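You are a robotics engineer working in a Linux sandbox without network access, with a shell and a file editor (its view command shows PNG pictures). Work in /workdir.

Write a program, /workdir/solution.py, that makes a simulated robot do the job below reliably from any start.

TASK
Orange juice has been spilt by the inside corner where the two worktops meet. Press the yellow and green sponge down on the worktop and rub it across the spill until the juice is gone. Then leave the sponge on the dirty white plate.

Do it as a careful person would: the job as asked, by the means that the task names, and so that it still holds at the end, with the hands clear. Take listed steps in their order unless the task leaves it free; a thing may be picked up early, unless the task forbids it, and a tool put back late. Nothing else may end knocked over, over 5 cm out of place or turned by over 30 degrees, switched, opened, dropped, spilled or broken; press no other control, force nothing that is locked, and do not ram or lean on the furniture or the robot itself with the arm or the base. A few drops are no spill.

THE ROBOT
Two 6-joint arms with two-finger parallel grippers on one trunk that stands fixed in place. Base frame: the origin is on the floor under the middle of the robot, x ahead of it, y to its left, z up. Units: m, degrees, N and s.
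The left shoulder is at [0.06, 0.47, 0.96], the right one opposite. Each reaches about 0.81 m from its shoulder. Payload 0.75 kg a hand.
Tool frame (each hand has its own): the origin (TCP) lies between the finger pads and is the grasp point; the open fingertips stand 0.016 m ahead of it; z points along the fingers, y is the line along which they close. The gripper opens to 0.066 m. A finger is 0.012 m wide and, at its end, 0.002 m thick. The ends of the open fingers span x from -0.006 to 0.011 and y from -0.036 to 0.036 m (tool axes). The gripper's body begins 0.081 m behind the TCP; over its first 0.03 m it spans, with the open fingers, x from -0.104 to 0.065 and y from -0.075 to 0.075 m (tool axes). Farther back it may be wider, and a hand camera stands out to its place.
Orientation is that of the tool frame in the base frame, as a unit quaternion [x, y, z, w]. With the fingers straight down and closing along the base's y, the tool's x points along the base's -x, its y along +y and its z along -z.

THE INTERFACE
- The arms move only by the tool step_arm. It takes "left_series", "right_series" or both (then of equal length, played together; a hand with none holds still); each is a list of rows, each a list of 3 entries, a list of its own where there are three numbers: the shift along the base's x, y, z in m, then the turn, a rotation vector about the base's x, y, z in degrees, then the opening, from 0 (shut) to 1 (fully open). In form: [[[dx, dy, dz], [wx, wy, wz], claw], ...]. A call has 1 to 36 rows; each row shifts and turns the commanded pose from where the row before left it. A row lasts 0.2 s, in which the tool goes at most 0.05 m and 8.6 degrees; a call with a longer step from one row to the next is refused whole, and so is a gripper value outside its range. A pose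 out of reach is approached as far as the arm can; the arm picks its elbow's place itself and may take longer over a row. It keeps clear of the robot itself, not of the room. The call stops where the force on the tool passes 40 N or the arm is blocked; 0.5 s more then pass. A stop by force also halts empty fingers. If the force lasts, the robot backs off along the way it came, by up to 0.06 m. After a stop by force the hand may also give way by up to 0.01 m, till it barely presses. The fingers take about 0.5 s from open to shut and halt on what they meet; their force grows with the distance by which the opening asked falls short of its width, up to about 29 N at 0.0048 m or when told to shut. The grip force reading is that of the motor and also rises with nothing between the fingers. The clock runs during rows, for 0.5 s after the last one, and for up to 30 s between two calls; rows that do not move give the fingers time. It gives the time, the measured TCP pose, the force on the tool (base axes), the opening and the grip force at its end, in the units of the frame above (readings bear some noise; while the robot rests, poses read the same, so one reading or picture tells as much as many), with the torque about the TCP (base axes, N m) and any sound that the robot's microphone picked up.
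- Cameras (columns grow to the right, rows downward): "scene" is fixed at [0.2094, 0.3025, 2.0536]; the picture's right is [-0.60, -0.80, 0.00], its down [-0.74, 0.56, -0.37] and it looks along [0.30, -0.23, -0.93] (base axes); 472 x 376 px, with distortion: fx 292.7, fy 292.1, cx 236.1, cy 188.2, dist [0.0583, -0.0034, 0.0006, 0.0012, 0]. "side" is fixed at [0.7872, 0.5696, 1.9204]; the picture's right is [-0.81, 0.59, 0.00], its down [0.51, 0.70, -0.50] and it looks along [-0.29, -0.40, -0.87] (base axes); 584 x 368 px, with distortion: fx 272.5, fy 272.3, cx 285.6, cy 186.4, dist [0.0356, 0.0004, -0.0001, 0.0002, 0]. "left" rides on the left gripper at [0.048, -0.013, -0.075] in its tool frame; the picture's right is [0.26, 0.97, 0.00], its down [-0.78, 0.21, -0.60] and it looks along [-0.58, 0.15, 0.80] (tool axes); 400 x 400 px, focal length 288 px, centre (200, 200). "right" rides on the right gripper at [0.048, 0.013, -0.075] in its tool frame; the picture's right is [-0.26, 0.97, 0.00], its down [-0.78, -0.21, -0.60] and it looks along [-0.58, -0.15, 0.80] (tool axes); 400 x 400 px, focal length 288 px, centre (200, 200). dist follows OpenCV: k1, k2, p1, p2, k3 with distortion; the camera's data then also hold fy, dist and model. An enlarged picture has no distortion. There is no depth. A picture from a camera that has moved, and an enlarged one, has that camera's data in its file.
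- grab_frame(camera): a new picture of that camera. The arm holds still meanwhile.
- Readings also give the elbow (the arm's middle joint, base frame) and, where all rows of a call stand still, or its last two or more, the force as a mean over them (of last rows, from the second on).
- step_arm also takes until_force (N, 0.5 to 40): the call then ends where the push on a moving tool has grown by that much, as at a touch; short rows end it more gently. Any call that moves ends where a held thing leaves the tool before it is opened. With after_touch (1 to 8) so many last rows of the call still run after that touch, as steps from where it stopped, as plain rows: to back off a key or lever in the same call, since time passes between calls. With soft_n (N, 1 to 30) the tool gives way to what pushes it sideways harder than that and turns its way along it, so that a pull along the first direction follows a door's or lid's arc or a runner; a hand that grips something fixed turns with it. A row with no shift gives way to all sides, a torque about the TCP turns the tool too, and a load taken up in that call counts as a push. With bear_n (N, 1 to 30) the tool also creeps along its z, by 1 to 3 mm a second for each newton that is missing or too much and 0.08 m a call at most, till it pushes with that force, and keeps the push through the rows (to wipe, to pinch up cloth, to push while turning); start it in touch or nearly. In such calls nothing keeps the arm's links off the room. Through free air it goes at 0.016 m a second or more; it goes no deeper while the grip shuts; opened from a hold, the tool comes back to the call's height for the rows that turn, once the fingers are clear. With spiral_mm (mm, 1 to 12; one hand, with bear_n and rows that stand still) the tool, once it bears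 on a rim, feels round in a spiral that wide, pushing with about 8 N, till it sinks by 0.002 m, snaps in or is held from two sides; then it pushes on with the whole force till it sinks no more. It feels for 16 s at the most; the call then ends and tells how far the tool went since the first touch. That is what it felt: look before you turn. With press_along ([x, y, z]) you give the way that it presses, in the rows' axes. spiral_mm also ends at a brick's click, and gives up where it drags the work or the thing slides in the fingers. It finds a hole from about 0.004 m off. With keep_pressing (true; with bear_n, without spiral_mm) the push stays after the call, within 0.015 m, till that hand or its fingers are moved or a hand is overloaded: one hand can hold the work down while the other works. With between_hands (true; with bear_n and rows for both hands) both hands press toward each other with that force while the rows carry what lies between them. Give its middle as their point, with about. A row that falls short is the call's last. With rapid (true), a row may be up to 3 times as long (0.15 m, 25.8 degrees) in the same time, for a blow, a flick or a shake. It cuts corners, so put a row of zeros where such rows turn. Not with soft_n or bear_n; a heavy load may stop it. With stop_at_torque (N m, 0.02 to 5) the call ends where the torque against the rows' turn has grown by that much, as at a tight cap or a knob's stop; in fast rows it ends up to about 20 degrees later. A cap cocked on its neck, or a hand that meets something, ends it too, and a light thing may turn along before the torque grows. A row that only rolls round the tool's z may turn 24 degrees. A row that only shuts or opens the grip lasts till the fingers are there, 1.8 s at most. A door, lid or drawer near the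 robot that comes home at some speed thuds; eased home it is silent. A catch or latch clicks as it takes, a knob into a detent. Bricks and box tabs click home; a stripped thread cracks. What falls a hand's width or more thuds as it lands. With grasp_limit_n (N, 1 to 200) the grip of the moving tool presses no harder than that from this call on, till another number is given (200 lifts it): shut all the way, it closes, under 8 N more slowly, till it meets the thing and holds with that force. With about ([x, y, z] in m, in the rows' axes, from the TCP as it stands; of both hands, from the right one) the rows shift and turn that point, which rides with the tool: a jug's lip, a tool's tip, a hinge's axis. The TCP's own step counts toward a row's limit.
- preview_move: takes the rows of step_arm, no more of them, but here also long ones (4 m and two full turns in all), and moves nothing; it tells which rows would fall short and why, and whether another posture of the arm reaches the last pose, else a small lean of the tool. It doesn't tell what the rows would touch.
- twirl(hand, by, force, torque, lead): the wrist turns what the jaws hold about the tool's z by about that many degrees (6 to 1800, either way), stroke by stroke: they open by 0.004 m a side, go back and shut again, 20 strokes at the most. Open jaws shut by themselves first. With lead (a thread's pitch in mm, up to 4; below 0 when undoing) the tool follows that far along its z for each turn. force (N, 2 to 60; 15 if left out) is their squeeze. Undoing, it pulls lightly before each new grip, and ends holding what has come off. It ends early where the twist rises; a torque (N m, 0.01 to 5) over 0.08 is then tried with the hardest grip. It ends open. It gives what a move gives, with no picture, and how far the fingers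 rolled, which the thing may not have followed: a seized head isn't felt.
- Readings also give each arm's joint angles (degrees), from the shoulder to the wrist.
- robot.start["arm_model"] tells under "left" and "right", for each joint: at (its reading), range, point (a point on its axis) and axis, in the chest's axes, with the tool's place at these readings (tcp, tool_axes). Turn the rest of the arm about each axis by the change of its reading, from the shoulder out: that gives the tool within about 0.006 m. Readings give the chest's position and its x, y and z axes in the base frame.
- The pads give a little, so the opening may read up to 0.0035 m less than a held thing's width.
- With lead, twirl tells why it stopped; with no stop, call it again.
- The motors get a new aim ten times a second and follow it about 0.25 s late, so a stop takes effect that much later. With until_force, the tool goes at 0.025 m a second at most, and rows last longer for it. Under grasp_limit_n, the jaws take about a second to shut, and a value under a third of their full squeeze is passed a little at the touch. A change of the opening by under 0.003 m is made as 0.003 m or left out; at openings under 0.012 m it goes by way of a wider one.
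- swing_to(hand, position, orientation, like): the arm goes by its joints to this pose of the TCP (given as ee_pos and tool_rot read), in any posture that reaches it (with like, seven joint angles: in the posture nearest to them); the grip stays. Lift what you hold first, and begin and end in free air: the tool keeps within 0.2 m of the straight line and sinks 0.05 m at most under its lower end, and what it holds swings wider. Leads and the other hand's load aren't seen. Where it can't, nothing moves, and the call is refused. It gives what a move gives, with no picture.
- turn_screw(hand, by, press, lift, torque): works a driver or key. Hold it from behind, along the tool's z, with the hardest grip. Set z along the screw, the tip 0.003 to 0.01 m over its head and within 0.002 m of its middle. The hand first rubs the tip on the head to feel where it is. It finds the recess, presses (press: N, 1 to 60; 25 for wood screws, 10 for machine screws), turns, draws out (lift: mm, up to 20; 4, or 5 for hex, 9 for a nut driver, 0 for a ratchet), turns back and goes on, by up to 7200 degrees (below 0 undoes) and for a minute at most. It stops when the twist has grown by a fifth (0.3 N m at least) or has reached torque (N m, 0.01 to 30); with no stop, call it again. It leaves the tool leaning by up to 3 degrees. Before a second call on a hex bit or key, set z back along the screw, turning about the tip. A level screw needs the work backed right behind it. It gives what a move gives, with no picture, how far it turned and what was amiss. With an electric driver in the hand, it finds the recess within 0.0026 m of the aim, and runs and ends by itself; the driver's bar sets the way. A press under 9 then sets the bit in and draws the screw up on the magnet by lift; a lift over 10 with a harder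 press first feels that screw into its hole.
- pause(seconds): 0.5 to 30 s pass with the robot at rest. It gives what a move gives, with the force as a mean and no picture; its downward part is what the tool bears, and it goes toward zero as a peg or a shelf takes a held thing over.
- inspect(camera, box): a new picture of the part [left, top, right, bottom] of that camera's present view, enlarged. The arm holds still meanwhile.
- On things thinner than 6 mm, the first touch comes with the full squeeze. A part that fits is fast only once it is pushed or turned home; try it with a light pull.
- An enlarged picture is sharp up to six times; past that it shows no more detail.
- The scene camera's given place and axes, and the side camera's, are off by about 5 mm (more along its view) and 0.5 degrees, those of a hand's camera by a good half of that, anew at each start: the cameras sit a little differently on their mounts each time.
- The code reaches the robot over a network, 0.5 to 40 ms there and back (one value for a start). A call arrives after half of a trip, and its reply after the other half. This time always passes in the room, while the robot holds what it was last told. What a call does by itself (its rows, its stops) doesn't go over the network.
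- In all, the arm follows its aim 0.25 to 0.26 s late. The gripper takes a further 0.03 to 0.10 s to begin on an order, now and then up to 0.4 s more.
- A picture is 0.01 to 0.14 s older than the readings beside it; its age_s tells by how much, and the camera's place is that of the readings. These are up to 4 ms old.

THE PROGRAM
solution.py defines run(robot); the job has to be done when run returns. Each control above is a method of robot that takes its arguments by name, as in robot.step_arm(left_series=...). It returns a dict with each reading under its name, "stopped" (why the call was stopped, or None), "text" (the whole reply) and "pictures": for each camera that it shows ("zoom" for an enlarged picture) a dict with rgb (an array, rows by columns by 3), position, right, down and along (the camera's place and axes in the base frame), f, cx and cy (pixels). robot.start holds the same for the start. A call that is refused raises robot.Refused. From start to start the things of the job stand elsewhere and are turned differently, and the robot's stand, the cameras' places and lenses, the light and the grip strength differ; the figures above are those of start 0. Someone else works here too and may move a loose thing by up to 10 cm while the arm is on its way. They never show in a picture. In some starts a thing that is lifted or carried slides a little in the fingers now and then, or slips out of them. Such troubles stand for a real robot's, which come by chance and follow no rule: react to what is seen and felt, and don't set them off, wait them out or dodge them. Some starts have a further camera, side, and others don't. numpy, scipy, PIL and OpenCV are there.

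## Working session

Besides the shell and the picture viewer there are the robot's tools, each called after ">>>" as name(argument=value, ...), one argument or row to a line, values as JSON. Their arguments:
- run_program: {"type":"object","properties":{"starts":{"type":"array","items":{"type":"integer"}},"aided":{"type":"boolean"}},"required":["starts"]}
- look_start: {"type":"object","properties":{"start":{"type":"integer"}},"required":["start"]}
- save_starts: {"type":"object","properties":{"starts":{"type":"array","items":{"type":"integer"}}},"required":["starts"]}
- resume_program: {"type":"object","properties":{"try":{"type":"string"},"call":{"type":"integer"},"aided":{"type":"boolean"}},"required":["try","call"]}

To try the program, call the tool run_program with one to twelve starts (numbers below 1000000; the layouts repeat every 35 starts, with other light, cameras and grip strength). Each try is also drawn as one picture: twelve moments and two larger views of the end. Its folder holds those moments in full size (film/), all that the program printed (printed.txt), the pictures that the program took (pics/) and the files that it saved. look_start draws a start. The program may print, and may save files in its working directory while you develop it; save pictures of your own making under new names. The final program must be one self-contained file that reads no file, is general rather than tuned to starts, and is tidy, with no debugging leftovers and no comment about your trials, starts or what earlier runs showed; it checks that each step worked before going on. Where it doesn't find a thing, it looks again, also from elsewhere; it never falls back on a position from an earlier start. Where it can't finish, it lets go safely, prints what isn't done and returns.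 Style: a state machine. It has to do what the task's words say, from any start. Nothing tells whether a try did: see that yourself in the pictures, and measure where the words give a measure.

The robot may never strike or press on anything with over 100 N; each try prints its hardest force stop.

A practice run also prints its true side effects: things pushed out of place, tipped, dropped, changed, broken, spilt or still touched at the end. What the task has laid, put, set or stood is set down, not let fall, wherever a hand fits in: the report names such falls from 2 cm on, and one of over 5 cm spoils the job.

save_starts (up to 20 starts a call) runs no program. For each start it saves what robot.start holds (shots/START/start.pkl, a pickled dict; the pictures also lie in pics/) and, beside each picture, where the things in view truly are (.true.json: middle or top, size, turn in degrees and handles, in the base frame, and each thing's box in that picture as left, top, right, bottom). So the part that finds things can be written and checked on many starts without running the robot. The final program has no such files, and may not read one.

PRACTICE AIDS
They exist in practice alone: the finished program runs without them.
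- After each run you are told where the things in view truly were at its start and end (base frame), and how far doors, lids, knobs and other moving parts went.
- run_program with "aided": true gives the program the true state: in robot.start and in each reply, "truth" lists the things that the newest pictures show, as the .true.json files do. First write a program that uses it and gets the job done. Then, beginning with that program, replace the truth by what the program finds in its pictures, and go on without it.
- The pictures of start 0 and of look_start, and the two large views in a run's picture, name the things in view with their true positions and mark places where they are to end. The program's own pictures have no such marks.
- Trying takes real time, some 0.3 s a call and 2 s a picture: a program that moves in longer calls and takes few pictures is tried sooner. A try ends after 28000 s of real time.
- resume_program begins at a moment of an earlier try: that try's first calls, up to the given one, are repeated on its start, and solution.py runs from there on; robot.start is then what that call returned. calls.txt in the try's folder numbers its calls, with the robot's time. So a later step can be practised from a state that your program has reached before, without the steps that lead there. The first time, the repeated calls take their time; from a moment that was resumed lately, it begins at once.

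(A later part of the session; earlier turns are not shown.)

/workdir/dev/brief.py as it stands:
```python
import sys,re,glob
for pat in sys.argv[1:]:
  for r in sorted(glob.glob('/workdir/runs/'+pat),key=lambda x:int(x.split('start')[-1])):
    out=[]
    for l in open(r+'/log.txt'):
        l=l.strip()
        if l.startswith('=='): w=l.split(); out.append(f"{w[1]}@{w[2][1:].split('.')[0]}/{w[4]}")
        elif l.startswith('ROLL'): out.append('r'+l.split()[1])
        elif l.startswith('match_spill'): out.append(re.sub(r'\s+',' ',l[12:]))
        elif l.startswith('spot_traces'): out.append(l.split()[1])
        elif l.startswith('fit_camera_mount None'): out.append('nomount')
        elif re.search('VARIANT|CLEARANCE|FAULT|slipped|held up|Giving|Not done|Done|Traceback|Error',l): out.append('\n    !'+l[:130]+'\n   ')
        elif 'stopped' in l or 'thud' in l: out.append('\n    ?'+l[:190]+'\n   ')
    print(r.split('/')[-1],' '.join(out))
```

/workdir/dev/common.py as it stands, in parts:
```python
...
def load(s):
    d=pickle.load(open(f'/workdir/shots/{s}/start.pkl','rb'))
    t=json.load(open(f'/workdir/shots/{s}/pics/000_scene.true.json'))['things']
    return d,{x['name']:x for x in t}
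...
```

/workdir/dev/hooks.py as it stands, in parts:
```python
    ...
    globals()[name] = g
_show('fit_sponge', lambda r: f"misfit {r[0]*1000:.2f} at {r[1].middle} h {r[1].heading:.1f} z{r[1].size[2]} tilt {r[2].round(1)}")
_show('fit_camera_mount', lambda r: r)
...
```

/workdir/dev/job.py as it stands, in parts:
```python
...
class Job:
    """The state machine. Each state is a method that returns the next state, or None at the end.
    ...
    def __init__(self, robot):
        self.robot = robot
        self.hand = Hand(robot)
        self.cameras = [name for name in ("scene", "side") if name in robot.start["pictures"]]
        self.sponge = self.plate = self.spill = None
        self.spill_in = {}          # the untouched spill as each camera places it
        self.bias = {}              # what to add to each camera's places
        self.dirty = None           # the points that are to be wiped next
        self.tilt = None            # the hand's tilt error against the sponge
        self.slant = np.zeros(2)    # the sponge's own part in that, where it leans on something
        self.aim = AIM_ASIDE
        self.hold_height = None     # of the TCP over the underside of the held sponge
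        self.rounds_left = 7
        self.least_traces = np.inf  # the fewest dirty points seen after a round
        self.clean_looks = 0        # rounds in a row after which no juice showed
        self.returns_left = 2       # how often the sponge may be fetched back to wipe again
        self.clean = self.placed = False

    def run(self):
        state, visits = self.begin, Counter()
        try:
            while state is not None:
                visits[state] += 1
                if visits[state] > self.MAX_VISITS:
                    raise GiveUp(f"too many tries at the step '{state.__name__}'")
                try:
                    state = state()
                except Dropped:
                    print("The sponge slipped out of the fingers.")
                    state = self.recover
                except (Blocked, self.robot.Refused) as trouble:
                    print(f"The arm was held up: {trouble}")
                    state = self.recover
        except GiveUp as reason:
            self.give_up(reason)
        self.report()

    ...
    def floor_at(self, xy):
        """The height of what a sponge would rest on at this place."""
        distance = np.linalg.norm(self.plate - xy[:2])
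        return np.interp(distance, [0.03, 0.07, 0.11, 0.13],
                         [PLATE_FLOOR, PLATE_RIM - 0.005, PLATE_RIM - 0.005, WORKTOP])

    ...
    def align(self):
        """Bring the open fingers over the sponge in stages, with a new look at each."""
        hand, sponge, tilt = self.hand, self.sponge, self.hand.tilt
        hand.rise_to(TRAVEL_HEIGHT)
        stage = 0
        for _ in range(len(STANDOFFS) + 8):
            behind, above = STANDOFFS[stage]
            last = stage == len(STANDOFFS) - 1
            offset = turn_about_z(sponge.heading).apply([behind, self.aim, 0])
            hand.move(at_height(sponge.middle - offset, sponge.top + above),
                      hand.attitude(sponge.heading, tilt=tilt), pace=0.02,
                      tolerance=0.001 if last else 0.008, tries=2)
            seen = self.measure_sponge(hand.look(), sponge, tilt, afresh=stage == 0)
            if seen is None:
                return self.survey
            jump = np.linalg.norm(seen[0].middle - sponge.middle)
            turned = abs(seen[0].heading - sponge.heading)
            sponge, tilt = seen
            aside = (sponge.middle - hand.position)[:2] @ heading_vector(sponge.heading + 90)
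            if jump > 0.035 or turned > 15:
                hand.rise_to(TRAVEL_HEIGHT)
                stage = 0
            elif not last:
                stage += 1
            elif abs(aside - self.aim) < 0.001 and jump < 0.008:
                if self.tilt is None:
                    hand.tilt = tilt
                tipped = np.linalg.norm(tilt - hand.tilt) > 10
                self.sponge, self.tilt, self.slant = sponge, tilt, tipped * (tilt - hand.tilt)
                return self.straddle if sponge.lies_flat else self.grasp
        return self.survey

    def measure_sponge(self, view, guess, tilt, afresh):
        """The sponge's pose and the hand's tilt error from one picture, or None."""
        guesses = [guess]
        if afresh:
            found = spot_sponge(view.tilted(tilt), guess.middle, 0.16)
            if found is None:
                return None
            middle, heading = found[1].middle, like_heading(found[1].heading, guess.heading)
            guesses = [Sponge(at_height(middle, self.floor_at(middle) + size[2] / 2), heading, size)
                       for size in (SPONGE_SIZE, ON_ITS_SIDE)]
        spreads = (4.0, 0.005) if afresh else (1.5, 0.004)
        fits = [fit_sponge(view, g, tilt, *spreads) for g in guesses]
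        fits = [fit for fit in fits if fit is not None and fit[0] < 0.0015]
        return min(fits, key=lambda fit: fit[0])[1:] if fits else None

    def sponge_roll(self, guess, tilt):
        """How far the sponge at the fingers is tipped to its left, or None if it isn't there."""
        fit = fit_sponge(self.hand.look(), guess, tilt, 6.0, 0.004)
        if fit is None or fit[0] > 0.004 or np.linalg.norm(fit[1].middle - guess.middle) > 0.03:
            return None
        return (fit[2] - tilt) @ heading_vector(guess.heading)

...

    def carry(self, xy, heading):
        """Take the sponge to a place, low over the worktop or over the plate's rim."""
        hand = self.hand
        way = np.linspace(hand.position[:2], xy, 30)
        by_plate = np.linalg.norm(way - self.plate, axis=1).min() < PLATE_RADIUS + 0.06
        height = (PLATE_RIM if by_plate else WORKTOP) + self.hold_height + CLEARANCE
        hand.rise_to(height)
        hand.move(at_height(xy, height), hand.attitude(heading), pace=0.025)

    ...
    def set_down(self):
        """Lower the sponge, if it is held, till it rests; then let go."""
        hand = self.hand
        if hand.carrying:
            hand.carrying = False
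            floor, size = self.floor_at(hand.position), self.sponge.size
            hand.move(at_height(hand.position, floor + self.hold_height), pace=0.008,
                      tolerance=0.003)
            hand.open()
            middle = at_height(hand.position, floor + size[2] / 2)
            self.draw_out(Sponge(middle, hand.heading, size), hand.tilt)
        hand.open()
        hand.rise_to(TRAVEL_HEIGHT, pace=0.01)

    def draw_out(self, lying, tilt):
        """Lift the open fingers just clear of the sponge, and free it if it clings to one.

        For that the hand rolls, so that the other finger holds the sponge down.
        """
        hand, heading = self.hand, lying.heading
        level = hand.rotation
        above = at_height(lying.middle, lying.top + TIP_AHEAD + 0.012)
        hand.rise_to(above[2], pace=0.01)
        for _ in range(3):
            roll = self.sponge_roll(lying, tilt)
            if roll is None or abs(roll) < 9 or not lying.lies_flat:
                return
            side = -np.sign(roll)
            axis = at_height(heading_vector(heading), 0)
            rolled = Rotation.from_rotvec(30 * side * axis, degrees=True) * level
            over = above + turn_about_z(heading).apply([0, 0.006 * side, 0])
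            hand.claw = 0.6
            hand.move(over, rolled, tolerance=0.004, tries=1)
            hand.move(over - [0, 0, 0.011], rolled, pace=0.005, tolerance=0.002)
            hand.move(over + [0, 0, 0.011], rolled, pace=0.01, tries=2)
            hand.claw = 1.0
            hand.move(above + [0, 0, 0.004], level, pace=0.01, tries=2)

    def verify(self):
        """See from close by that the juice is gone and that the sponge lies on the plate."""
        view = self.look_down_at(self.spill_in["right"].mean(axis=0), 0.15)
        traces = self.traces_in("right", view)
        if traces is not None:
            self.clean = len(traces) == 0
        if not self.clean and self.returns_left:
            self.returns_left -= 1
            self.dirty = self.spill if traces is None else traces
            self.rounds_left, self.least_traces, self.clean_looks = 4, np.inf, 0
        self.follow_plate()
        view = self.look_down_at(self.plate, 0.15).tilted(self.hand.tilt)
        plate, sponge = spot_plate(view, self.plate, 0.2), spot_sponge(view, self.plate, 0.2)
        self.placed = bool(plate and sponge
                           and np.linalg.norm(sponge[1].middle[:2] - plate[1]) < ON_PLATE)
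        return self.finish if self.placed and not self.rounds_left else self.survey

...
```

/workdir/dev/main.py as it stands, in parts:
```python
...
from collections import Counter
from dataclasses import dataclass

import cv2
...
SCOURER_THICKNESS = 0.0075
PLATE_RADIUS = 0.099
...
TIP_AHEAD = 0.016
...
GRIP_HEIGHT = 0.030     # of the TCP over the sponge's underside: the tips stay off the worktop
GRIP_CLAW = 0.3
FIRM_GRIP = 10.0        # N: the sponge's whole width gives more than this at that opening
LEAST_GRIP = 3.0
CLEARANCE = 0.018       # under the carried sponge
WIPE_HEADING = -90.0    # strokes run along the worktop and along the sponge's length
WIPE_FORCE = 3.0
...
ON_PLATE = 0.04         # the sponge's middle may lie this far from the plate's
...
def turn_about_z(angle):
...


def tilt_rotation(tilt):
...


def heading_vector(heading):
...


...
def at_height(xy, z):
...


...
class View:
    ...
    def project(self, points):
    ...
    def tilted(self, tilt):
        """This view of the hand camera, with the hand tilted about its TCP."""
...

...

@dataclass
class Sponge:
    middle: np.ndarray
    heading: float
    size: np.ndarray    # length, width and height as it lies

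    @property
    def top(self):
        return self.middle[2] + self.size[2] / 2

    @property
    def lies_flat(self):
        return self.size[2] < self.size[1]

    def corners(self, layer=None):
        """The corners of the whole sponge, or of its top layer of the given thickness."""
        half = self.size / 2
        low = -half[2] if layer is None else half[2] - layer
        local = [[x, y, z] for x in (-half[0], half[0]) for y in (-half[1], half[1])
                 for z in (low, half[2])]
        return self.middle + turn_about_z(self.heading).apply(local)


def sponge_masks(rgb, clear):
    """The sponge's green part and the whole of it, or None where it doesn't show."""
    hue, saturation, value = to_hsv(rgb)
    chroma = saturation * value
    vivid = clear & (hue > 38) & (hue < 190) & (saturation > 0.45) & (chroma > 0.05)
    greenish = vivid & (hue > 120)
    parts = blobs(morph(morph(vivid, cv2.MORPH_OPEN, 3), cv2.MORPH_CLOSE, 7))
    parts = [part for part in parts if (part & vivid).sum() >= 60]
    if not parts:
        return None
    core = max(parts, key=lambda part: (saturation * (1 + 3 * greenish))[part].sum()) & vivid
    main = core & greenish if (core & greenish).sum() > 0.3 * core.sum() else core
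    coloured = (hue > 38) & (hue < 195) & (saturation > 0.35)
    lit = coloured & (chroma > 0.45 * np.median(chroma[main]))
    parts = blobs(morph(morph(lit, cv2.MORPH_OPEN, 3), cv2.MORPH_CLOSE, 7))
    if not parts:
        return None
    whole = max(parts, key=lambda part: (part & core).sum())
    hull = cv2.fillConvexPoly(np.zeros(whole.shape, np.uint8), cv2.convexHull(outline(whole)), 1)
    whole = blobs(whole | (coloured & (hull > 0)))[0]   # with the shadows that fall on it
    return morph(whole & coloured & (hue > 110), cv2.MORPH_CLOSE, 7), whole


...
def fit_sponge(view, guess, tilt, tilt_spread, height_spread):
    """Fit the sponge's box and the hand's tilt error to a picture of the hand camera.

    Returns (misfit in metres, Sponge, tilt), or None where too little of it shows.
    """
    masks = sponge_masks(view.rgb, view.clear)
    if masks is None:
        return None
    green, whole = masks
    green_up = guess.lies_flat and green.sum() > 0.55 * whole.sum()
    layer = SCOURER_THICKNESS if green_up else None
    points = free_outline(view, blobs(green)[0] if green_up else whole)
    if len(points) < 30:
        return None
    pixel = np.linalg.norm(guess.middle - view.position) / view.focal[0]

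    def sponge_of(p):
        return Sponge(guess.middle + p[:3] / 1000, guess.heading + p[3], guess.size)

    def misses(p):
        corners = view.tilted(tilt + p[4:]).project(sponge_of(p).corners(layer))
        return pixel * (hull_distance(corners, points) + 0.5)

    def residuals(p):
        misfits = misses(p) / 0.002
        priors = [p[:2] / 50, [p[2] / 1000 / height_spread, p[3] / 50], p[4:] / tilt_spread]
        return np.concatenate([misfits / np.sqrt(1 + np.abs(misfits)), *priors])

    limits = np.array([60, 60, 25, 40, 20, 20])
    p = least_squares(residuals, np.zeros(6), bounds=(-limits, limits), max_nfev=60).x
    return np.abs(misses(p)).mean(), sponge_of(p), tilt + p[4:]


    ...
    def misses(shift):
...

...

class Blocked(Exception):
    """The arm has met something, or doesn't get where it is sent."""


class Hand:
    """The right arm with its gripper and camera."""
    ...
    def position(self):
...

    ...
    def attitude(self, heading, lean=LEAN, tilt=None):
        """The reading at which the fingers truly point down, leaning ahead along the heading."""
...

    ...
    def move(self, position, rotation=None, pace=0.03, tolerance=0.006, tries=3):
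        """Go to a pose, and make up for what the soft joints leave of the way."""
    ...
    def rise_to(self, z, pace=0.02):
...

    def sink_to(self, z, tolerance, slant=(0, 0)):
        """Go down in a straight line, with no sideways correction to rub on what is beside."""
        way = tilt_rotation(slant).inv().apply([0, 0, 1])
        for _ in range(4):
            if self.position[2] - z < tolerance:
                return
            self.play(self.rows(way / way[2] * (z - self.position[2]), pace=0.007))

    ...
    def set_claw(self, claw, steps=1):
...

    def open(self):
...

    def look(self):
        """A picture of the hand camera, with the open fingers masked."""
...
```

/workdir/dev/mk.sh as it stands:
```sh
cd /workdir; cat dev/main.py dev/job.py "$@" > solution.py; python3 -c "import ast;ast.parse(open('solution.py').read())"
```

```bash
cd /workdir; cp dev/main.py dev/main_v022.py; cp dev/job.py dev/job_v022.py; python3 - <<'E'
def sub(s,a,b):
    assert s.count(a)==1,(s.count(a),a)
    return s.replace(a,b)
p='dev/main.py'; s=open(p).read()
s=sub(s,"from dataclasses import dataclass\n","from dataclasses import dataclass, field\n")
s=sub(s,"""LEAST_GRIP = 3.0
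""","""LEAST_GRIP = 3.0
WEDGED_SHARE = 0.37     # of the hand camera's picture: the sponge has come up with the fingers
""")
a=s.index("@dataclass\nclass Sponge"); b=s.index("def sponge_masks")
s=s[:a]+'''@dataclass
class Sponge:
    middle: np.ndarray
    heading: float
    size: np.ndarray    # length, width and height as it lies
    slant: np.ndarray = field(default_factory=lambda: np.zeros(2))  # where it leans on something

    @property
    def lies_flat(self):
        return self.size[2] < self.size[1]

    @property
    def axes(self):
        return tilt_rotation(self.slant) * turn_about_z(self.heading)

    def point(self, local):
        """A point given ahead of, to the left of and above the middle of its top face."""
        return self.middle + self.axes.apply(np.add(local, [0, 0, self.size[2] / 2]))

    def local(self, point):
        return self.axes.inv().apply(point - self.middle) - [0, 0, self.size[2] / 2]

    def corners(self, depth):
        """The corners of its top layer of the given depth."""
        length, width, _ = self.size / 2
        return self.point([[x, y, z] for x in (-length, length) for y in (-width, width)
                           for z in (-depth, 0)])


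'''+s[b:]
s=sub(s,'''    """Fit the sponge's box and the hand's tilt error to a picture of the hand camera.

    Returns (misfit in metres, Sponge, tilt), or None where too little of it shows.
''','''    """Fit the sponge's box and the hand's tilt error to a picture of the hand camera.

    The sponge's slant is fitted only where the guess has one.
    Returns (misfit in metres, Sponge, tilt), or None where too little of it shows.
''')
s=sub(s,"    layer = SCOURER_THICKNESS if green_up else None\n","    depth = SCOURER_THICKNESS if green_up else guess.size[2]\n")
s=sub(s,"""        return Sponge(guess.middle + p[:3] / 1000, guess.heading + p[3], guess.size)
""","""        slant = guess.slant + p[6:] * guess.slant.any()
        return Sponge(guess.middle + p[:3] / 1000, guess.heading + p[3], guess.size, slant)
""")
s=sub(s,"view.tilted(tilt + p[4:]).project(sponge_of(p).corners(layer))","view.tilted(tilt + p[4:6]).project(sponge_of(p).corners(depth))")
s=sub(s,"""        priors = [p[:2] / 50, [p[2] / 1000 / height_spread, p[3] / 50], p[4:] / tilt_spread]
""","""        priors = [p[:2] / 50, [p[2] / 1000 / height_spread, p[3] / 50], p[4:6] / tilt_spread,
                  p[6:] / 15]
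""")
s=sub(s,"""    limits = np.array([60, 60, 25, 40, 20, 20])
    p = least_squares(residuals, np.zeros(6), bounds=(-limits, limits), max_nfev=60).x
    return np.abs(misses(p)).mean(), sponge_of(p), tilt + p[4:]
""","""    limits = np.array([60, 60, 25, 40, 20, 20, 35, 35])
    p = least_squares(residuals, np.zeros(8), bounds=(-limits, limits), max_nfev=60).x
    return np.abs(misses(p)).mean(), sponge_of(p), tilt + p[4:6]
""")
s=sub(s,"way = tilt_rotation(slant).inv().apply([0, 0, 1])","way = tilt_rotation(slant).apply([0, 0, 1])")
s=sub(s,'''class Blocked(Exception):''','''class Wedged(Exception):
    """The sponge sticks between the open fingers."""


class Blocked(Exception):''')
open(p,'w').write(s)

p='dev/job.py'; s=open(p).read()
s=sub(s,"""        self.slant = np.zeros(2)    # the sponge's own part in that, where it leans on something
""","")
s=sub(s,"""                    state = self.recover
                except (Blocked""","""                    state = self.recover
                except Wedged:
                    print("The sponge came up with the open fingers.")
                    state = self.grasp
                except (Blocked""")
s=sub(s,"""            offset = turn_about_z(sponge.heading).apply([behind, self.aim, 0])
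            hand.move(at_height(sponge.middle - offset, sponge.top + above),
                      hand.attitude(sponge.heading, tilt=tilt), pace=0.02,
""","""            hand.move(sponge.point([-behind, -self.aim, above]),
                      hand.attitude(sponge.heading, tilt=tilt - sponge.slant), pace=0.02,
""")
s=sub(s,"""            aside = (sponge.middle - hand.position)[:2] @ heading_vector(sponge.heading + 90)
""","")
s=sub(s,"elif abs(aside - self.aim) < 0.001 and jump < 0.008:","elif abs(sponge.local(hand.position)[1] + self.aim) < 0.001 and jump < 0.008:")
s=sub(s,"""                tipped = np.linalg.norm(tilt - hand.tilt) > 10
                self.sponge, self.tilt, self.slant = sponge, tilt, tipped * (tilt - hand.tilt)
""","""                self.sponge, self.tilt = sponge, tilt
""")
s=sub(s,"""            guesses = [Sponge(at_height(middle, self.floor_at(middle) + size[2] / 2), heading, size)
                       for size in (SPONGE_SIZE, ON_ITS_SIDE)]
""","""            floor = self.floor_at(middle)
            guesses = [Sponge(at_height(middle, floor + size[2] / 2), heading, size, slant)
                       for size in (SPONGE_SIZE, ON_ITS_SIDE) for slant in self.slants_at(middle)]
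""")
a=s.index("    def sponge_roll"); b=s.index("    def carry")
s=s[:a]+'''    def slants_at(self, xy):
        """The slants to try for the sponge: once handled, it may lean on the plate's rim."""
        outward = xy[:2] - self.plate
        distance = np.linalg.norm(outward)
        if self.tilt is None or not ON_PLATE < distance < PLATE_RADIUS + 0.05:
            return [np.zeros(2)]
        axis = np.array([-outward[1], outward[0]]) / distance
        return [angle * axis for angle in (-10, 10, 30)]

    def sponge_roll(self, view):
        """How far the sponge at the fingers has tipped to its left, or None if it isn't there."""
        sponge = self.sponge
        fit = fit_sponge(view, sponge, self.tilt, 6.0, 0.004)
        if fit is None or fit[0] > 0.004 or np.linalg.norm(fit[1].middle - sponge.middle) > 0.03:
            return None
        change = (fit[2] - self.tilt) - (fit[1].slant - sponge.slant)
        return change @ heading_vector(sponge.heading)

    def straddle(self):
        """Dip the fingertips past the sponge's edges, a tight fit, and see that none caught."""
        hand, sponge = self.hand, self.sponge
        hand.sink_to(sponge.point([0, 0, TIP_AHEAD - 0.0085])[2], 0.002, sponge.slant)
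        roll = self.sponge_roll(hand.look())
        if roll is not None and abs(roll) < 1.2:
            return self.grasp
        if roll is not None:
            self.aim = np.clip(self.aim - 0.0012 * np.sign(roll), -0.002, 0.003)
        self.draw_out()
        return self.align

    def grasp(self):
        """Go down round the sponge, pinch it and lift it a little."""
        hand, sponge = self.hand, self.sponge
        height = sponge.size[2]
        hand.sink_to(sponge.point([0, 0, GRIP_HEIGHT - height])[2], 0.001, sponge.slant)
        hand.set_claw(GRIP_CLAW)
        if hand.grip < LEAST_GRIP:
            return self.recover
        self.hold_height = sponge.local(hand.position)[2] + height
        if hand.grip < FIRM_GRIP:
            sponge.size = ON_ITS_SIDE
            hand.set_claw(GRIP_CLAW / 1.5)
        hand.carrying, self.placed = True, False
        hand.rise_to(hand.position[2] + CLEARANCE)
        return self.wipe if self.rounds_left else self.place

'''+s[b:]
s=sub(s,"""            self.draw_out(Sponge(middle, hand.heading, size), hand.tilt)
""","""            self.sponge, self.tilt = Sponge(middle, hand.heading, size), hand.tilt
            self.draw_out()
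""")
a=s.index("    def draw_out"); b=s.index("    def verify")
s=s[:a]+'''    def draw_out(self):
        """Lift the open fingers just clear of the sponge, and free it if it clings to one.

        For that the hand rolls, so that the other finger holds the sponge down.
        """
        hand, sponge = self.hand, self.sponge
        level, above = hand.rotation, TIP_AHEAD + 0.012
        hand.move(sponge.point(at_height(sponge.local(hand.position), above)), pace=0.01)
        for _ in range(3):
            view = hand.look()
            masks = sponge_masks(view.rgb, view.clear)
            if masks is not None and masks[1].mean() > WEDGED_SHARE:
                raise Wedged
            roll = self.sponge_roll(view)
            if roll is None or abs(roll) < 9 or not sponge.lies_flat:
                return
            side = -np.sign(roll)
            rolled = Rotation.from_rotvec(sponge.axes.apply([30 * side, 0, 0]), degrees=True) * level
            over = np.array([0, 0.006 * side, above])
            hand.claw = 0.6
            hand.move(sponge.point(over), rolled, tolerance=0.004, tries=1)
            hand.move(sponge.point(over - [0, 0, 0.011]), rolled, pace=0.005, tolerance=0.002)
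            hand.move(sponge.point(over + [0, 0, 0.011]), rolled, pace=0.01, tries=2)
            hand.claw = 1.0
            hand.move(sponge.point([0, 0, above + 0.004]), level, pace=0.01, tries=2)

'''+s[b:]
s=sub(s,"""            except (Blocked, self.robot.Refused) as trouble:
                print(f"The arm was held up: {trouble}")

    def report""","""            except Wedged:
                print("The sponge sticks between the open fingers.")
                return
            except (Blocked, self.robot.Refused) as trouble:
                print(f"The arm was held up: {trouble}")

    def report""")
open(p,'w').write(s)
E
sed -i 's/z{r\[1\].size\[2\]} tilt {r\[2\].round(1)}/z{r[1].size[2]} tilt {r[2].round(1)} slant {r[1].slant.round(1)}/' dev/hooks.py
sh dev/mk.sh; awk 'length>100{print FILENAME": "FNR": "$0}' solution.py; grep -n "\.top\b" solution.py
cat > dev/t_lean.py <<'E'
import sys,glob,pickle; sys.path.insert(0,'/workdir')
from solution import *
np.set_printoptions(precision=3,suppress=True)
import time
for d in sorted(glob.glob('/workdir/runs/0*_start*/log.pkl')):
    if int(d.split('/')[3][:3])<16: continue
    L=pickle.load(open(d,'rb')); n=0; grasped=False
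    for i,e in enumerate(L):
        if e['tag'].startswith('wipe'): grasped=True
        if grasped and e['tag']=='align right' and L[i-1]['tag'].startswith('survey') and n<2:
            t=[x for x in e['truth'] or [] if 'sponge' in x['name']]; pl=[x for x in e['truth'] or [] if 'plate' in x['name']]
            if not t or not pl: continue
            c=np.array(t[0]['centre']); p=np.array(pl[0]['centre'][:2]); dist=np.linalg.norm(c[:2]-p)
            if not 0.04<dist<0.15: continue
            n+=1
            job=Job.__new__(Job); job.plate=p; job.tilt=e['tilt']
            class R:
                start=e['reading']
                def grab_frame(s,camera): return {'pictures':{'right':e['pic']}}
            h=Hand(R()); h.mount=e['mount']; h.tilt=e['tilt']; job.hand=h
            t0=time.time(); r=job.measure_sponge(h.look(),Sponge(c,h.heading,SPONGE_SIZE),e['tilt'],True)
            print(d.split('/')[3],i,'true',c,t[0]['top_z'],'d%.3f'%dist,'->',r and (r[0].middle,round(r[0].heading),r[0].size[2],r[0].slant.round(0),(r[1]-e['tilt']).round(1)),'%.1fs'%(time.time()-t0))
E
python3 dev/t_lean.py
```

```text
solution.py: 921:             rolled = Rotation.from_rotvec(sponge.axes.apply([30 * side, 0, 0]), degrees=True) * level
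016_start33 30 true [ 0.457 -0.296  0.925] 0.95 d0.135 -> (array([ 0.453, -0.3  ,  0.919]), -28, np.float64(0.0315), array([18., -5.]), array([0.7, 2.8])) 0.3s
016_start33 44 true [ 0.457 -0.296  0.925] 0.95 d0.135 -> (array([ 0.453, -0.3  ,  0.919]), -28, np.float64(0.0315), array([18., -5.]), array([0.7, 2.6])) 0.3s
017_start3 31 true [ 0.397 -0.294  0.932] 0.956 d0.074 -> (array([ 0.393, -0.303,  0.928]), -8, np.float64(0.0315), array([-21.,   2.]), array([ 0.4, -1.9])) 0.2s
017_start33 30 true [ 0.479 -0.325  0.925] 0.95 d0.132 -> (array([ 0.475, -0.332,  0.92 ]), -26, np.float64(0.0315), array([18., -6.]), array([-0.5,  3.2])) 0.2s
017_start34 29 true [ 0.45  -0.336  0.925] 0.951 d0.127 -> (array([ 0.446, -0.347,  0.918]), -13, np.float64(0.0315), array([21., -3.]), array([-0.4,  2.3])) 0.2s
017_start34 46 true [ 0.444 -0.345  0.932] 0.964 d0.139 -> (array([ 0.447, -0.36 ,  0.932]), -16, np.float64(0.062), array([0., 0.]), array([-3.6, -0.9])) 0.1s
017_start5 30 true [ 0.393 -0.298  0.925] 0.944 d0.041 -> (array([ 0.405, -0.293,  0.927]), -11, np.float64(0.0315), array([-4., -1.]), array([1.9, 1. ])) 0.2s
018_start3 28 true [ 0.401 -0.293  0.931] 0.955 d0.073 -> (array([ 0.396, -0.302,  0.928]), -5, np.float64(0.0315), array([-21.,   1.]), array([ 0.6, -1.5])) 0.3s
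018_start33 28 true [ 0.456 -0.364  0.925] 0.952 d0.134 -> (array([ 0.445, -0.4  ,  0.93 ]), -31, np.float64(0.0315), array([0., 0.]), array([-15. ,   7.2])) 0.1s
018_start34 29 true [ 0.446 -0.342  0.925] 0.951 d0.133 -> (array([ 0.426, -0.389,  0.924]), -29, np.float64(0.0315), array([0., 0.]), array([-16.8,  10.6])) 0.1s
018_start5 28 true [ 0.388 -0.311  0.928] 0.95 d0.054 -> (array([ 0.399, -0.303,  0.93 ]), -12, np.float64(0.0315), array([-9.,  2.]), array([3.9, 1.5])) 0.3s
022_start33 28 true [ 0.449 -0.343  0.93 ] 0.959 d0.114 -> (array([ 0.446, -0.347,  0.922]), -14, np.float64(0.0315), array([34., -6.]), array([-0. ,  3.3])) 0.3s
022_start33 31 true [ 0.449 -0.343  0.93 ] 0.959 d0.114 -> (array([ 0.447, -0.362,  0.923]), -14, np.float64(0.0315), array([25., -6.]), array([-7.7,  3.2])) 0.3s
```

```bash
cd /workdir; python3 - <<'E'
def sub(s,a,b):
    assert s.count(a)==1,(s.count(a),a)
    return s.replace(a,b)
p='dev/job.py'; s=open(p).read()
s=sub(s,"PLATE_RADIUS + 0.05:","PLATE_RADIUS + 0.07:")
s=sub(s,"""            rolled = Rotation.from_rotvec(sponge.axes.apply([30 * side, 0, 0]), degrees=True) * level
""","""            turn = sponge.axes.apply([30 * side, 0, 0])
            rolled = Rotation.from_rotvec(turn, degrees=True) * level
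""")
open(p,'w').write(s)
E
python3 dev/mkfaults.py 33=rim 8=blind2 34=rim0.78 3=rim0.88 5=rim0.9 12=rim0.82 30=way 16=none; sh dev/mk.sh dev/hooks.py dev/faults.py
```

```text
(no output)
```

>>> run_program(
  starts=[33,8,34,3,5,12,30,16],
  aided=true,
)

```text
start 33: the program ran to its end; ended at 229 s after 177 calls; force stops 0; side effects: none; picture: runs/025_start33/film.png
truly, at the start (base frame, m): scouring sponge middle [0.47, -0.41, 0.916]; side plate middle [0.46, -0.23, 0.91], turned 165.0 degrees; dish rack middle [0.654, 0.132, 0.943], turned -90.0 degrees; toaster middle [0.682, -0.395, 0.993], turned -90.0 degrees
truly, at the end (base frame, m): scouring sponge middle [0.464, -0.238, 0.938]; side plate middle [0.466, -0.243, 0.91], turned 156.0 degrees; tea towel middle [0.02, -0.908, 0.902], its own corners [[-0.147, -0.794, 0.901], [-0.145, -0.799, 0.902], [-0.138, -0.798, 0.904], [-0.134, -0.798, 0.906]], 26% lying open; waste knob middle [0.449, 0.451, 0.91], turned to 70.0 degrees (shut 0.0, open 70.0)
truly, parts that move: waste knob turns from 0 (shut) to 70 (open) degrees: 70 at the start, 70 to 70 on the way, 70 at the end; toaster lever slides from 0 (shut) to 56 (open) mm: -0 at the start, -0 to -0 on the way, -0 at the end; browning dial turns from 0 (shut) to 240 (open) degrees: 60 at the start, 60 to 60 on the way, 60 at the end; right pan cupboard door turns from 0 (shut) to 88 (open) degrees: 0 at the start, 0 to 0 on the way, 0 at the end

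start 8: the program ran to its end; ended at 140 s after 75 calls; force stops 0; side effects: none; picture: runs/025_start8/film.png
truly, at the start (base frame, m): scouring sponge middle [0.42, -0.46, 0.916]; side plate middle [0.418, -0.269, 0.91], turned -10.0 degrees; dish rack middle [0.604, 0.082, 0.943], turned -90.0 degrees; toaster middle [0.632, -0.445, 0.993], turned -90.0 degrees; toaster lever middle [0.632, -0.496, 1.011], slid to -0.0 (shut 0.0, open 0.056); waste knob middle [0.399, 0.401, 0.91], turned to 70.0 degrees (shut 0.0, open 70.0)
truly, at the end (base frame, m): scouring sponge middle [0.429, -0.278, 0.922]; side plate middle [0.418, -0.269, 0.91], turned -10.0 degrees; waste knob middle [0.399, 0.401, 0.91], turned to 70.0 degrees (shut 0.0, open 70.0); tea towel middle [-0.03, -0.958, 0.902], its own corners [[-0.197, -0.844, 0.901], [-0.195, -0.849, 0.902], [-0.188, -0.848, 0.904], [-0.184, -0.848, 0.906]], 26% lying open
truly, parts that move: toaster lever slides from 0 (shut) to 56 (open) mm: -0 at the start, -0 to -0 on the way, -0 at the end; waste knob turns from 0 (shut) to 70 (open) degrees: 70 at the start, 70 to 70 on the way, 70 at the end; browning dial turns from 0 (shut) to 240 (open) degrees: 60 at the start, 60 to 60 on the way, 60 at the end; right pan cupboard door turns from 0 (shut) to 88 (open) degrees: 0 at the start, 0 to 0 on the way, 0 at the end

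start 34: the program ran to its end; ended at 211 s after 164 calls; force stops 0; side effects: none; picture: runs/025_start34/film.png
truly, at the start (base frame, m): scouring sponge middle [0.47, -0.41, 0.916]; side plate middle [0.451, -0.209, 0.91], turned -122.0 degrees; dish rack middle [0.654, 0.131, 0.943], turned -90.0 degrees; waste knob middle [0.449, 0.451, 0.91], turned to 70.0 degrees (shut 0.0, open 70.0)
truly, at the end (base frame, m): scouring sponge middle [0.455, -0.199, 0.922]; side plate middle [0.451, -0.209, 0.91], turned -122.0 degrees; tea towel middle [0.02, -0.908, 0.902], its own corners [[-0.147, -0.794, 0.901], [-0.145, -0.799, 0.902], [-0.139, -0.798, 0.904], [-0.134, -0.798, 0.906]], 26% lying open; waste knob middle [0.449, 0.451, 0.91], turned to 70.0 degrees (shut 0.0, open 70.0)
truly, parts that move: waste knob turns from 0 (shut) to 70 (open) degrees: 70 at the start, 70 to 70 on the way, 70 at the end; toaster lever slides from 0 (shut) to 56 (open) mm: -0 at the start, -0 to -0 on the way, -0 at the end; browning dial turns from 0 (shut) to 240 (open) degrees: 60 at the start, 60 to 60 on the way, 60 at the end; right pan cupboard door turns from 0 (shut) to 88 (open) degrees: 0 at the start, 0 to 0 on the way, 0 at the end

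start 3: the program ran to its end; ended at 208 s after 137 calls; force stops 0; side effects: none; picture: runs/025_start3/film.png
truly, at the start (base frame, m): scouring sponge middle [0.42, -0.46, 0.916]; side plate middle [0.393, -0.22, 0.91], turned 102.0 degrees; toaster middle [0.632, -0.445, 0.993], turned -90.0 degrees; toaster lever middle [0.632, -0.497, 1.011], slid to -0.0 (shut 0.0, open 0.056); dish rack middle [0.604, 0.081, 0.943], turned -90.0 degrees; waste knob middle [0.399, 0.401, 0.91], turned to 70.0 degrees (shut 0.0, open 70.0)
truly, at the end (base frame, m): scouring sponge middle [0.399, -0.204, 0.922]; side plate middle [0.393, -0.22, 0.91], turned 102.0 degrees; waste knob middle [0.399, 0.401, 0.91], turned to 70.0 degrees (shut 0.0, open 70.0); tea towel middle [-0.03, -0.958, 0.902], its own corners [[-0.197, -0.844, 0.901], [-0.195, -0.849, 0.902], [-0.189, -0.848, 0.904], [-0.184, -0.848, 0.906]], 26% lying open
truly, parts that move: toaster lever slides from 0 (shut) to 56 (open) mm: -0 at the start, -0 to -0 on the way, -0 at the end; waste knob turns from 0 (shut) to 70 (open) degrees: 70 at the start, 70 to 70 on the way, 70 at the end; browning dial turns from 0 (shut) to 240 (open) degrees: 60 at the start, 60 to 60 on the way, 60 at the end; right pan cupboard door turns from 0 (shut) to 88 (open) degrees: 0 at the start, 0 to 0 on the way, 0 at the end

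start 5: the program ran to its end; ended at 176 s after 131 calls; force stops 0; side effects: none; picture: runs/025_start5/film.png
truly, at the start (base frame, m): scouring sponge middle [0.42, -0.41, 0.916]; side plate middle [0.394, -0.257, 0.91], turned -168.0 degrees; toaster middle [0.632, -0.395, 0.993], turned -90.0 degrees; dish rack middle [0.604, 0.132, 0.943], turned -90.0 degrees; toaster lever middle [0.632, -0.446, 1.011], slid to -0.0 (shut 0.0, open 0.056); browning dial middle [0.632, -0.539, 0.945], turned to 60.0 degrees (shut 0.0, open 240.0)
truly, at the end (base frame, m): scouring sponge middle [0.387, -0.266, 0.922]; side plate middle [0.394, -0.257, 0.91], turned -168.0 degrees; waste knob middle [0.399, 0.451, 0.91], turned to 70.0 degrees (shut 0.0, open 70.0); tea towel middle [-0.03, -0.908, 0.902], its own corners [[-0.197, -0.794, 0.901], [-0.195, -0.799, 0.902], [-0.188, -0.798, 0.904], [-0.184, -0.798, 0.906]], 26% lying open
truly, parts that move: toaster lever slides from 0 (shut) to 56 (open) mm: -0 at the start, -0 to -0 on the way, -0 at the end; browning dial turns from 0 (shut) to 240 (open) degrees: 60 at the start, 60 to 60 on the way, 60 at the end; waste knob turns from 0 (shut) to 70 (open) degrees: 70 at the start, 70 to 70 on the way, 70 at the end; right pan cupboard door turns from 0 (shut) to 88 (open) degrees: 0 at the start, 0 to 0 on the way, 0 at the end

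start 12: the program ran to its end; ended at 193 s after 128 calls; force stops 0; side effects: none; picture: runs/025_start12/film.png
truly, at the start (base frame, m): scouring sponge middle [0.47, -0.41, 0.916]; side plate middle [0.461, -0.225, 0.91], turned -108.0 degrees; dish rack middle [0.654, 0.131, 0.943], turned -90.0 degrees
truly, at the end (base frame, m): scouring sponge middle [0.457, -0.237, 0.938]; side plate middle [0.462, -0.239, 0.91], turned -110.0 degrees; tea towel middle [0.02, -0.908, 0.902], its own corners [[-0.147, -0.794, 0.901], [-0.145, -0.799, 0.902], [-0.139, -0.798, 0.904], [-0.134, -0.798, 0.906]], 26% lying open; waste knob middle [0.449, 0.451, 0.91], turned to 70.0 degrees (shut 0.0, open 70.0)
truly, parts that move: waste knob turns from 0 (shut) to 70 (open) degrees: 70 at the start, 70 to 70 on the way, 70 at the end; toaster lever slides from 0 (shut) to 56 (open) mm: -0 at the start, -0 to -0 on the way, -0 at the end; browning dial turns from 0 (shut) to 240 (open) degrees: 60 at the start, 60 to 60 on the way, 60 at the end; right pan cupboard door turns from 0 (shut) to 88 (open) degrees: 0 at the start, 0 to 0 on the way, 0 at the end

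start 30: the program ran to its end; ended at 211 s after 146 calls; force stops 0; side effects: none; picture: runs/025_start30/film.png
truly, at the start (base frame, m): scouring sponge middle [0.42, -0.41, 0.916]; side plate middle [0.392, -0.148, 0.91], turned 83.0 degrees; dish rack middle [0.604, 0.131, 0.943], turned -90.0 degrees; waste knob middle [0.399, 0.451, 0.91], turned to 70.0 degrees (shut 0.0, open 70.0)
truly, at the end (base frame, m): scouring sponge middle [0.419, -0.217, 0.922]; side plate middle [0.41, -0.215, 0.91], turned 85.0 degrees; waste knob middle [0.399, 0.451, 0.91], turned to 70.0 degrees (shut 0.0, open 70.0); tea towel middle [-0.03, -0.908, 0.902], its own corners [[-0.197, -0.794, 0.901], [-0.195, -0.799, 0.902], [-0.189, -0.798, 0.904], [-0.184, -0.798, 0.906]], 26% lying open; dish rack middle [0.604, 0.131, 0.943], turned -90.0 degrees
truly, parts that move: waste knob turns from 0 (shut) to 70 (open) degrees: 70 at the start, 70 to 70 on the way, 70 at the end; browning dial turns from 0 (shut) to 240 (open) degrees: 60 at the start, 60 to 60 on the way, 60 at the end; toaster lever slides from 0 (shut) to 56 (open) mm: -0 at the start, -0 to -0 on the way, -0 at the end

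start 16: the program ran to its end; ended at 155 s after 106 calls; force stops 0; side effects: none; picture: runs/025_start16/film.png
truly, at the start (base frame, m): scouring sponge middle [0.47, -0.41, 0.916]; side plate middle [0.453, -0.231, 0.91], turned -146.0 degrees; dish rack middle [0.654, 0.131, 0.943], turned -90.0 degrees
truly, at the end (base frame, m): scouring sponge middle [0.442, -0.222, 0.922]; side plate middle [0.453, -0.231, 0.91], turned -146.0 degrees; tea towel middle [0.02, -0.908, 0.902], its own corners [[-0.147, -0.794, 0.901], [-0.145, -0.799, 0.902], [-0.139, -0.798, 0.904], [-0.134, -0.798, 0.906]], 26% lying open; waste knob middle [0.449, 0.451, 0.91], turned to 70.0 degrees (shut 0.0, open 70.0)
truly, parts that move: waste knob turns from 0 (shut) to 70 (open) degrees: 70 at the start, 70 to 70 on the way, 70 at the end; toaster lever slides from 0 (shut) to 56 (open) mm: -0 at the start, -0 to -0 on the way, -0 at the end; browning dial turns from 0 (shut) to 240 (open) degrees: 60 at the start, 60 to 60 on the way, 60 at the end; right pan cupboard door turns from 0 (shut) to 88 (open) degrees: 0 at the start, 0 to 0 on the way, 0 at the end
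```

```bash
cd /workdir; python3 dev/brief.py '025_start*' | grep -v '^\s*$' | cut -c1-330
```

```text
025_start3 survey@0/0 calibrate@5/4 map_spill@10/5 [-0.004 0.006] align@19/7 straddle@30/12 r0.7 grasp@32/13 
    ?. t35.1 n3 d[0. 0. 0.] c0.30 p[0.4207, -0.4602, 0.9298] F[3.7, -0.1, 3.9] gap 0.0217 gf 15.6  stopped in row 2 (right hand): the held thing left the tool; the commanded pose is now the
    wipe@37/13 check@70/15 n428 n946 wipe@76/17 check@108/19 n0 n0 wipe@113/21 check@145/23 n0 n0 place@150/25 
    !FAULT dropped
    !The sponge slipped out of the fingers.
    recover@162/27 survey@164/27 align@168/29 straddle@177/33 r-0.2 grasp@179/34 place@184/34 r0.9 verify@196/39 n0 finish@203/43 
    !Done: the juice is gone and the sponge lies on the plate.
025_start5 survey@0/0 calibrate@6/4 map_spill@10/5 [ 0.004 -0.006] align@18/7 straddle@30/13 r0.2 grasp@33/14 wipe@37/14 check@71/16 n241 None wipe@76/18 check@84/20 n0 None wipe@88/22 check@120/24 n0 None place@125/26 
    !FAULT dropped
    !The sponge slipped out of the fingers.
    recover@135/28 survey@137/28 align@141/30 straddle@150/34 r-0.6 grasp@151/35 place@156/35 r0.3 verify@167/40 n0 finish@172/44 
    !Done: the juice is gone and the sponge lies on the plate.
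025_start8 survey@0/0 calibrate@11/3 map_spill@13/4 [0. 0.004] align@22/6 straddle@31/10 r0.3 grasp@32/11 wipe@37/11 check@70/11 wipe@75/11 check@107/11 place@113/11 r0.1 verify@129/12 n0 finish@136/14 
    !Done: the juice is gone and the sponge lies on the plate.
025_start12 survey@0/0 calibrate@6/4 map_spill@10/5 [-0.006 -0.002] align@19/7 straddle@29/11 r0.4 grasp@31/12 wipe@36/12 check@68/14 n685 n165 wipe@73/16 check@93/18 n0 n0 wipe@97/20 check@130/22 n0 n0 place@135/24 
    !FAULT dropped
    !The sponge slipped out of the fingers.
    recover@147/26 survey@149/26 align@152/28 grasp@161/32 place@170/32 r-2.6 verify@182/37 n0 finish@189/41 
    !Done: the juice is gone and the sponge lies on the plate.
025_start16 survey@0/0 calibrate@6/4 map_spill@10/5 [-0.002 -0.004] align@19/7 straddle@29/11 r0.2 grasp@31/12 
    ?. t34.0 n3 d[0. 0. 0.] c0.30 p[0.4732, -0.4145, 0.9273] F[-3.8, -1.2, 0.0] gap 0.0198 gf 18.2  stopped in row 1 (right hand): the held thing left the tool; the commanded pose is now the
    wipe@36/12 check@69/14 n268 n85 wipe@74/16 check@84/18 n0 n0 wipe@89/20 check@122/22 n0 n0 place@127/24 r1.5 verify@144/29 n0 finish@151/33 
    !Done: the juice is gone and the sponge lies on the plate.
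025_start30 survey@0/0 calibrate@6/4 map_spill@10/5 [-0.004 0. ] align@20/7 straddle@29/11 r0.2 grasp@31/12 wipe@35/12 check@68/14 n559 n1008 wipe@73/16 check@100/18 n0 n40 wipe@104/20 check@115/22 n0 n0 wipe@119/24 check@151/26 n0 n0 place@156/28 
    !FAULT dropped
    !The sponge slipped out of the fingers.
    recover@165/30 survey@168/30 align@172/32 straddle@180/36 r-0.1 grasp@182/37 place@186/37 r0.3 verify@200/42 n0 finish@207/46 
    !Done: the juice is gone and the sponge lies on the plate.
025_start33 survey@0/0 calibrate@6/4 map_spill@10/5 [-0.002 0. ] align@19/7 straddle@31/12 r0.7 grasp@33/13 wipe@39/13 check@72/15 n587 None wipe@77/17 check@96/19 n0 None wipe@101/21 check@134/23 n0 None place@140/25 
    !FAULT dropped
    !The sponge slipped out of the fingers.
    recover@151/27 survey@153/27 align@157/29 straddle@170/35 r-30.9 rNone align@175/37 survey@178/38 align@181/40 grasp@197/48 place@207/48 r-1.8 verify@218/53 n0 finish@225/57 
    !Done: the juice is gone and the sponge lies on the plate.
025_start34 survey@0/0 calibrate@5/4 map_spill@10/5 [-0.002 0.002] align@19/7 straddle@29/12 r0.4 grasp@31/13 wipe@36/13 check@69/15 n528 None wipe@74/17 check@92/19 n0 None wipe@96/21 check@130/23 n0 None place@135/25 
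    !FAULT dropped
    !The sponge slipped out of the fingers.
    recover@145/27 survey@148/27 align@152/29 straddle@163/34 r-2.9 r0.8 align@168/36 straddle@179/43 r0.2 grasp@180/44 place@185/44 r0.7 verify@199/49 n0 finish@206/53 
    !Done: the juice is gone and the sponge lies on the plate.
```

```bash
cd /workdir; sh dev/mk.sh; awk 'length>100{print FILENAME": "FNR": "$0}' solution.py; python3 -m pyflakes solution.py 2>&1 | head; grep -n "truth\|open(" solution.py; ls runs/025_start16/pics | grep png | tr '\n' ' '; cat dev/sheet.py; cat dev/common.py | head -40
```

```text
python3.13: No module named pyflakes
539:    def open(self):
897:            hand.open()
901:        hand.open()
000_left.png 000_right.png 000_scene.png 000_side.png 004_scene.png 005_side.png 006_zoom.png 007_zoom.png 009_right.png 013_right.png 017_right.png 023_right.png 026_right.png 028_right.png 031_right.png 035_right.png 042_scene.png 043_side.png 061_zoom.png 062_zoom.png 063_scene.png 064_side.png 075_zoom.png 076_zoom.png 077_scene.png 078_side.png 097_zoom.png 098_zoom.png 099_scene.png 100_side.png 107_scene.png 108_side.png 116_right.png 120_right.png 121_scene.png 122_side.png 124_right.png import sys,glob; sys.path.insert(0,'/workdir/dev')
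from common import *
out=[]
for pat in sys.argv[2:]:
  for r in sorted(glob.glob('/workdir/runs/'+pat),key=lambda x:int(x.split('start')[-1])):
    L=pickle.load(open(r+'/log.pkl','rb'))
    a=[e for e in L if e['tag']=='map_spill right'][0]; v=[e for e in L if e['tag']=='verify right'][-2:]
    col=[lab(gam(cv2.resize(e['pic']['rgb'][:300,50:350],(200,200),interpolation=cv2.INTER_AREA)),r.split('_')[-1]) for e in [a]+v]
    out.append(np.vstack(col))
save('/workdir/dev/a.png',tile(out,int(sys.argv[1])))
import pickle, json, numpy as np, cv2
def load(s):
    d=pickle.load(open(f'/workdir/shots/{s}/start.pkl','rb'))
    t=json.load(open(f'/workdir/shots/{s}/pics/000_scene.true.json'))['things']
    return d,{x['name']:x for x in t}
def proj(p,P):
    P=np.asarray(P,float)-np.asarray(p['position'])
    x=P@np.asarray(p['right']); y=P@np.asarray(p['down']); z=P@np.asarray(p['along'])
    z=np.where(z>1e-3,z,np.nan)
    x=x/z;y=y/z
    if p.get('dist') is not None:
        k1,k2,p1,p2,k3=p['dist']; r=x*x+y*y; g=1+k1*r+k2*r*r+k3*r**3
        x,y=x*g+2*p1*x*y+p2*(r+2*x*x), y*g+p1*(r+2*y*y)+2*p2*x*y
    return np.stack([p['f']*x+p['cx'],p.get('fy',p['f'])*y+p['cy']],-1)
def ortho(p,x0,x1,y0,y1,z,res=0.002):
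    # up = +x, left = +y
    xs=np.arange(x1,x0,-res); ys=np.arange(y1,y0,-res)
    X,Y=np.meshgrid(xs,ys,indexing='ij')
    uv=np.nan_to_num(proj(p,np.stack([X,Y,np.full_like(X,z)],-1)),nan=-10).astype(np.float32)-0.5
    return cv2.remap(p['rgb'],uv[...,0],uv[...,1],cv2.INTER_CUBIC)
def gam(im,g=0.6): return (255*(im/255.)**g).astype(np.uint8)
def save(fn,im): cv2.imwrite(fn,im[...,::-1])
def tile(ims,n):
    h=max(i.shape[0] for i in ims); w=max(i.shape[1] for i in ims)
    r=(len(ims)+n-1)//n; o=np.zeros((r*(h+2),n*(w+2),3),np.uint8)
    for k,i in enumerate(ims): o[(k//n)*(h+2):(k//n)*(h+2)+i.shape[0],(k%n)*(w+2):(k%n)*(w+2)+i.shape[1]]=i
    return o
def lab(im,t):
    im=np.ascontiguousarray(im); cv2.putText(im,str(t),(3,14),0,0.5,(255,255,0),1); return im
```

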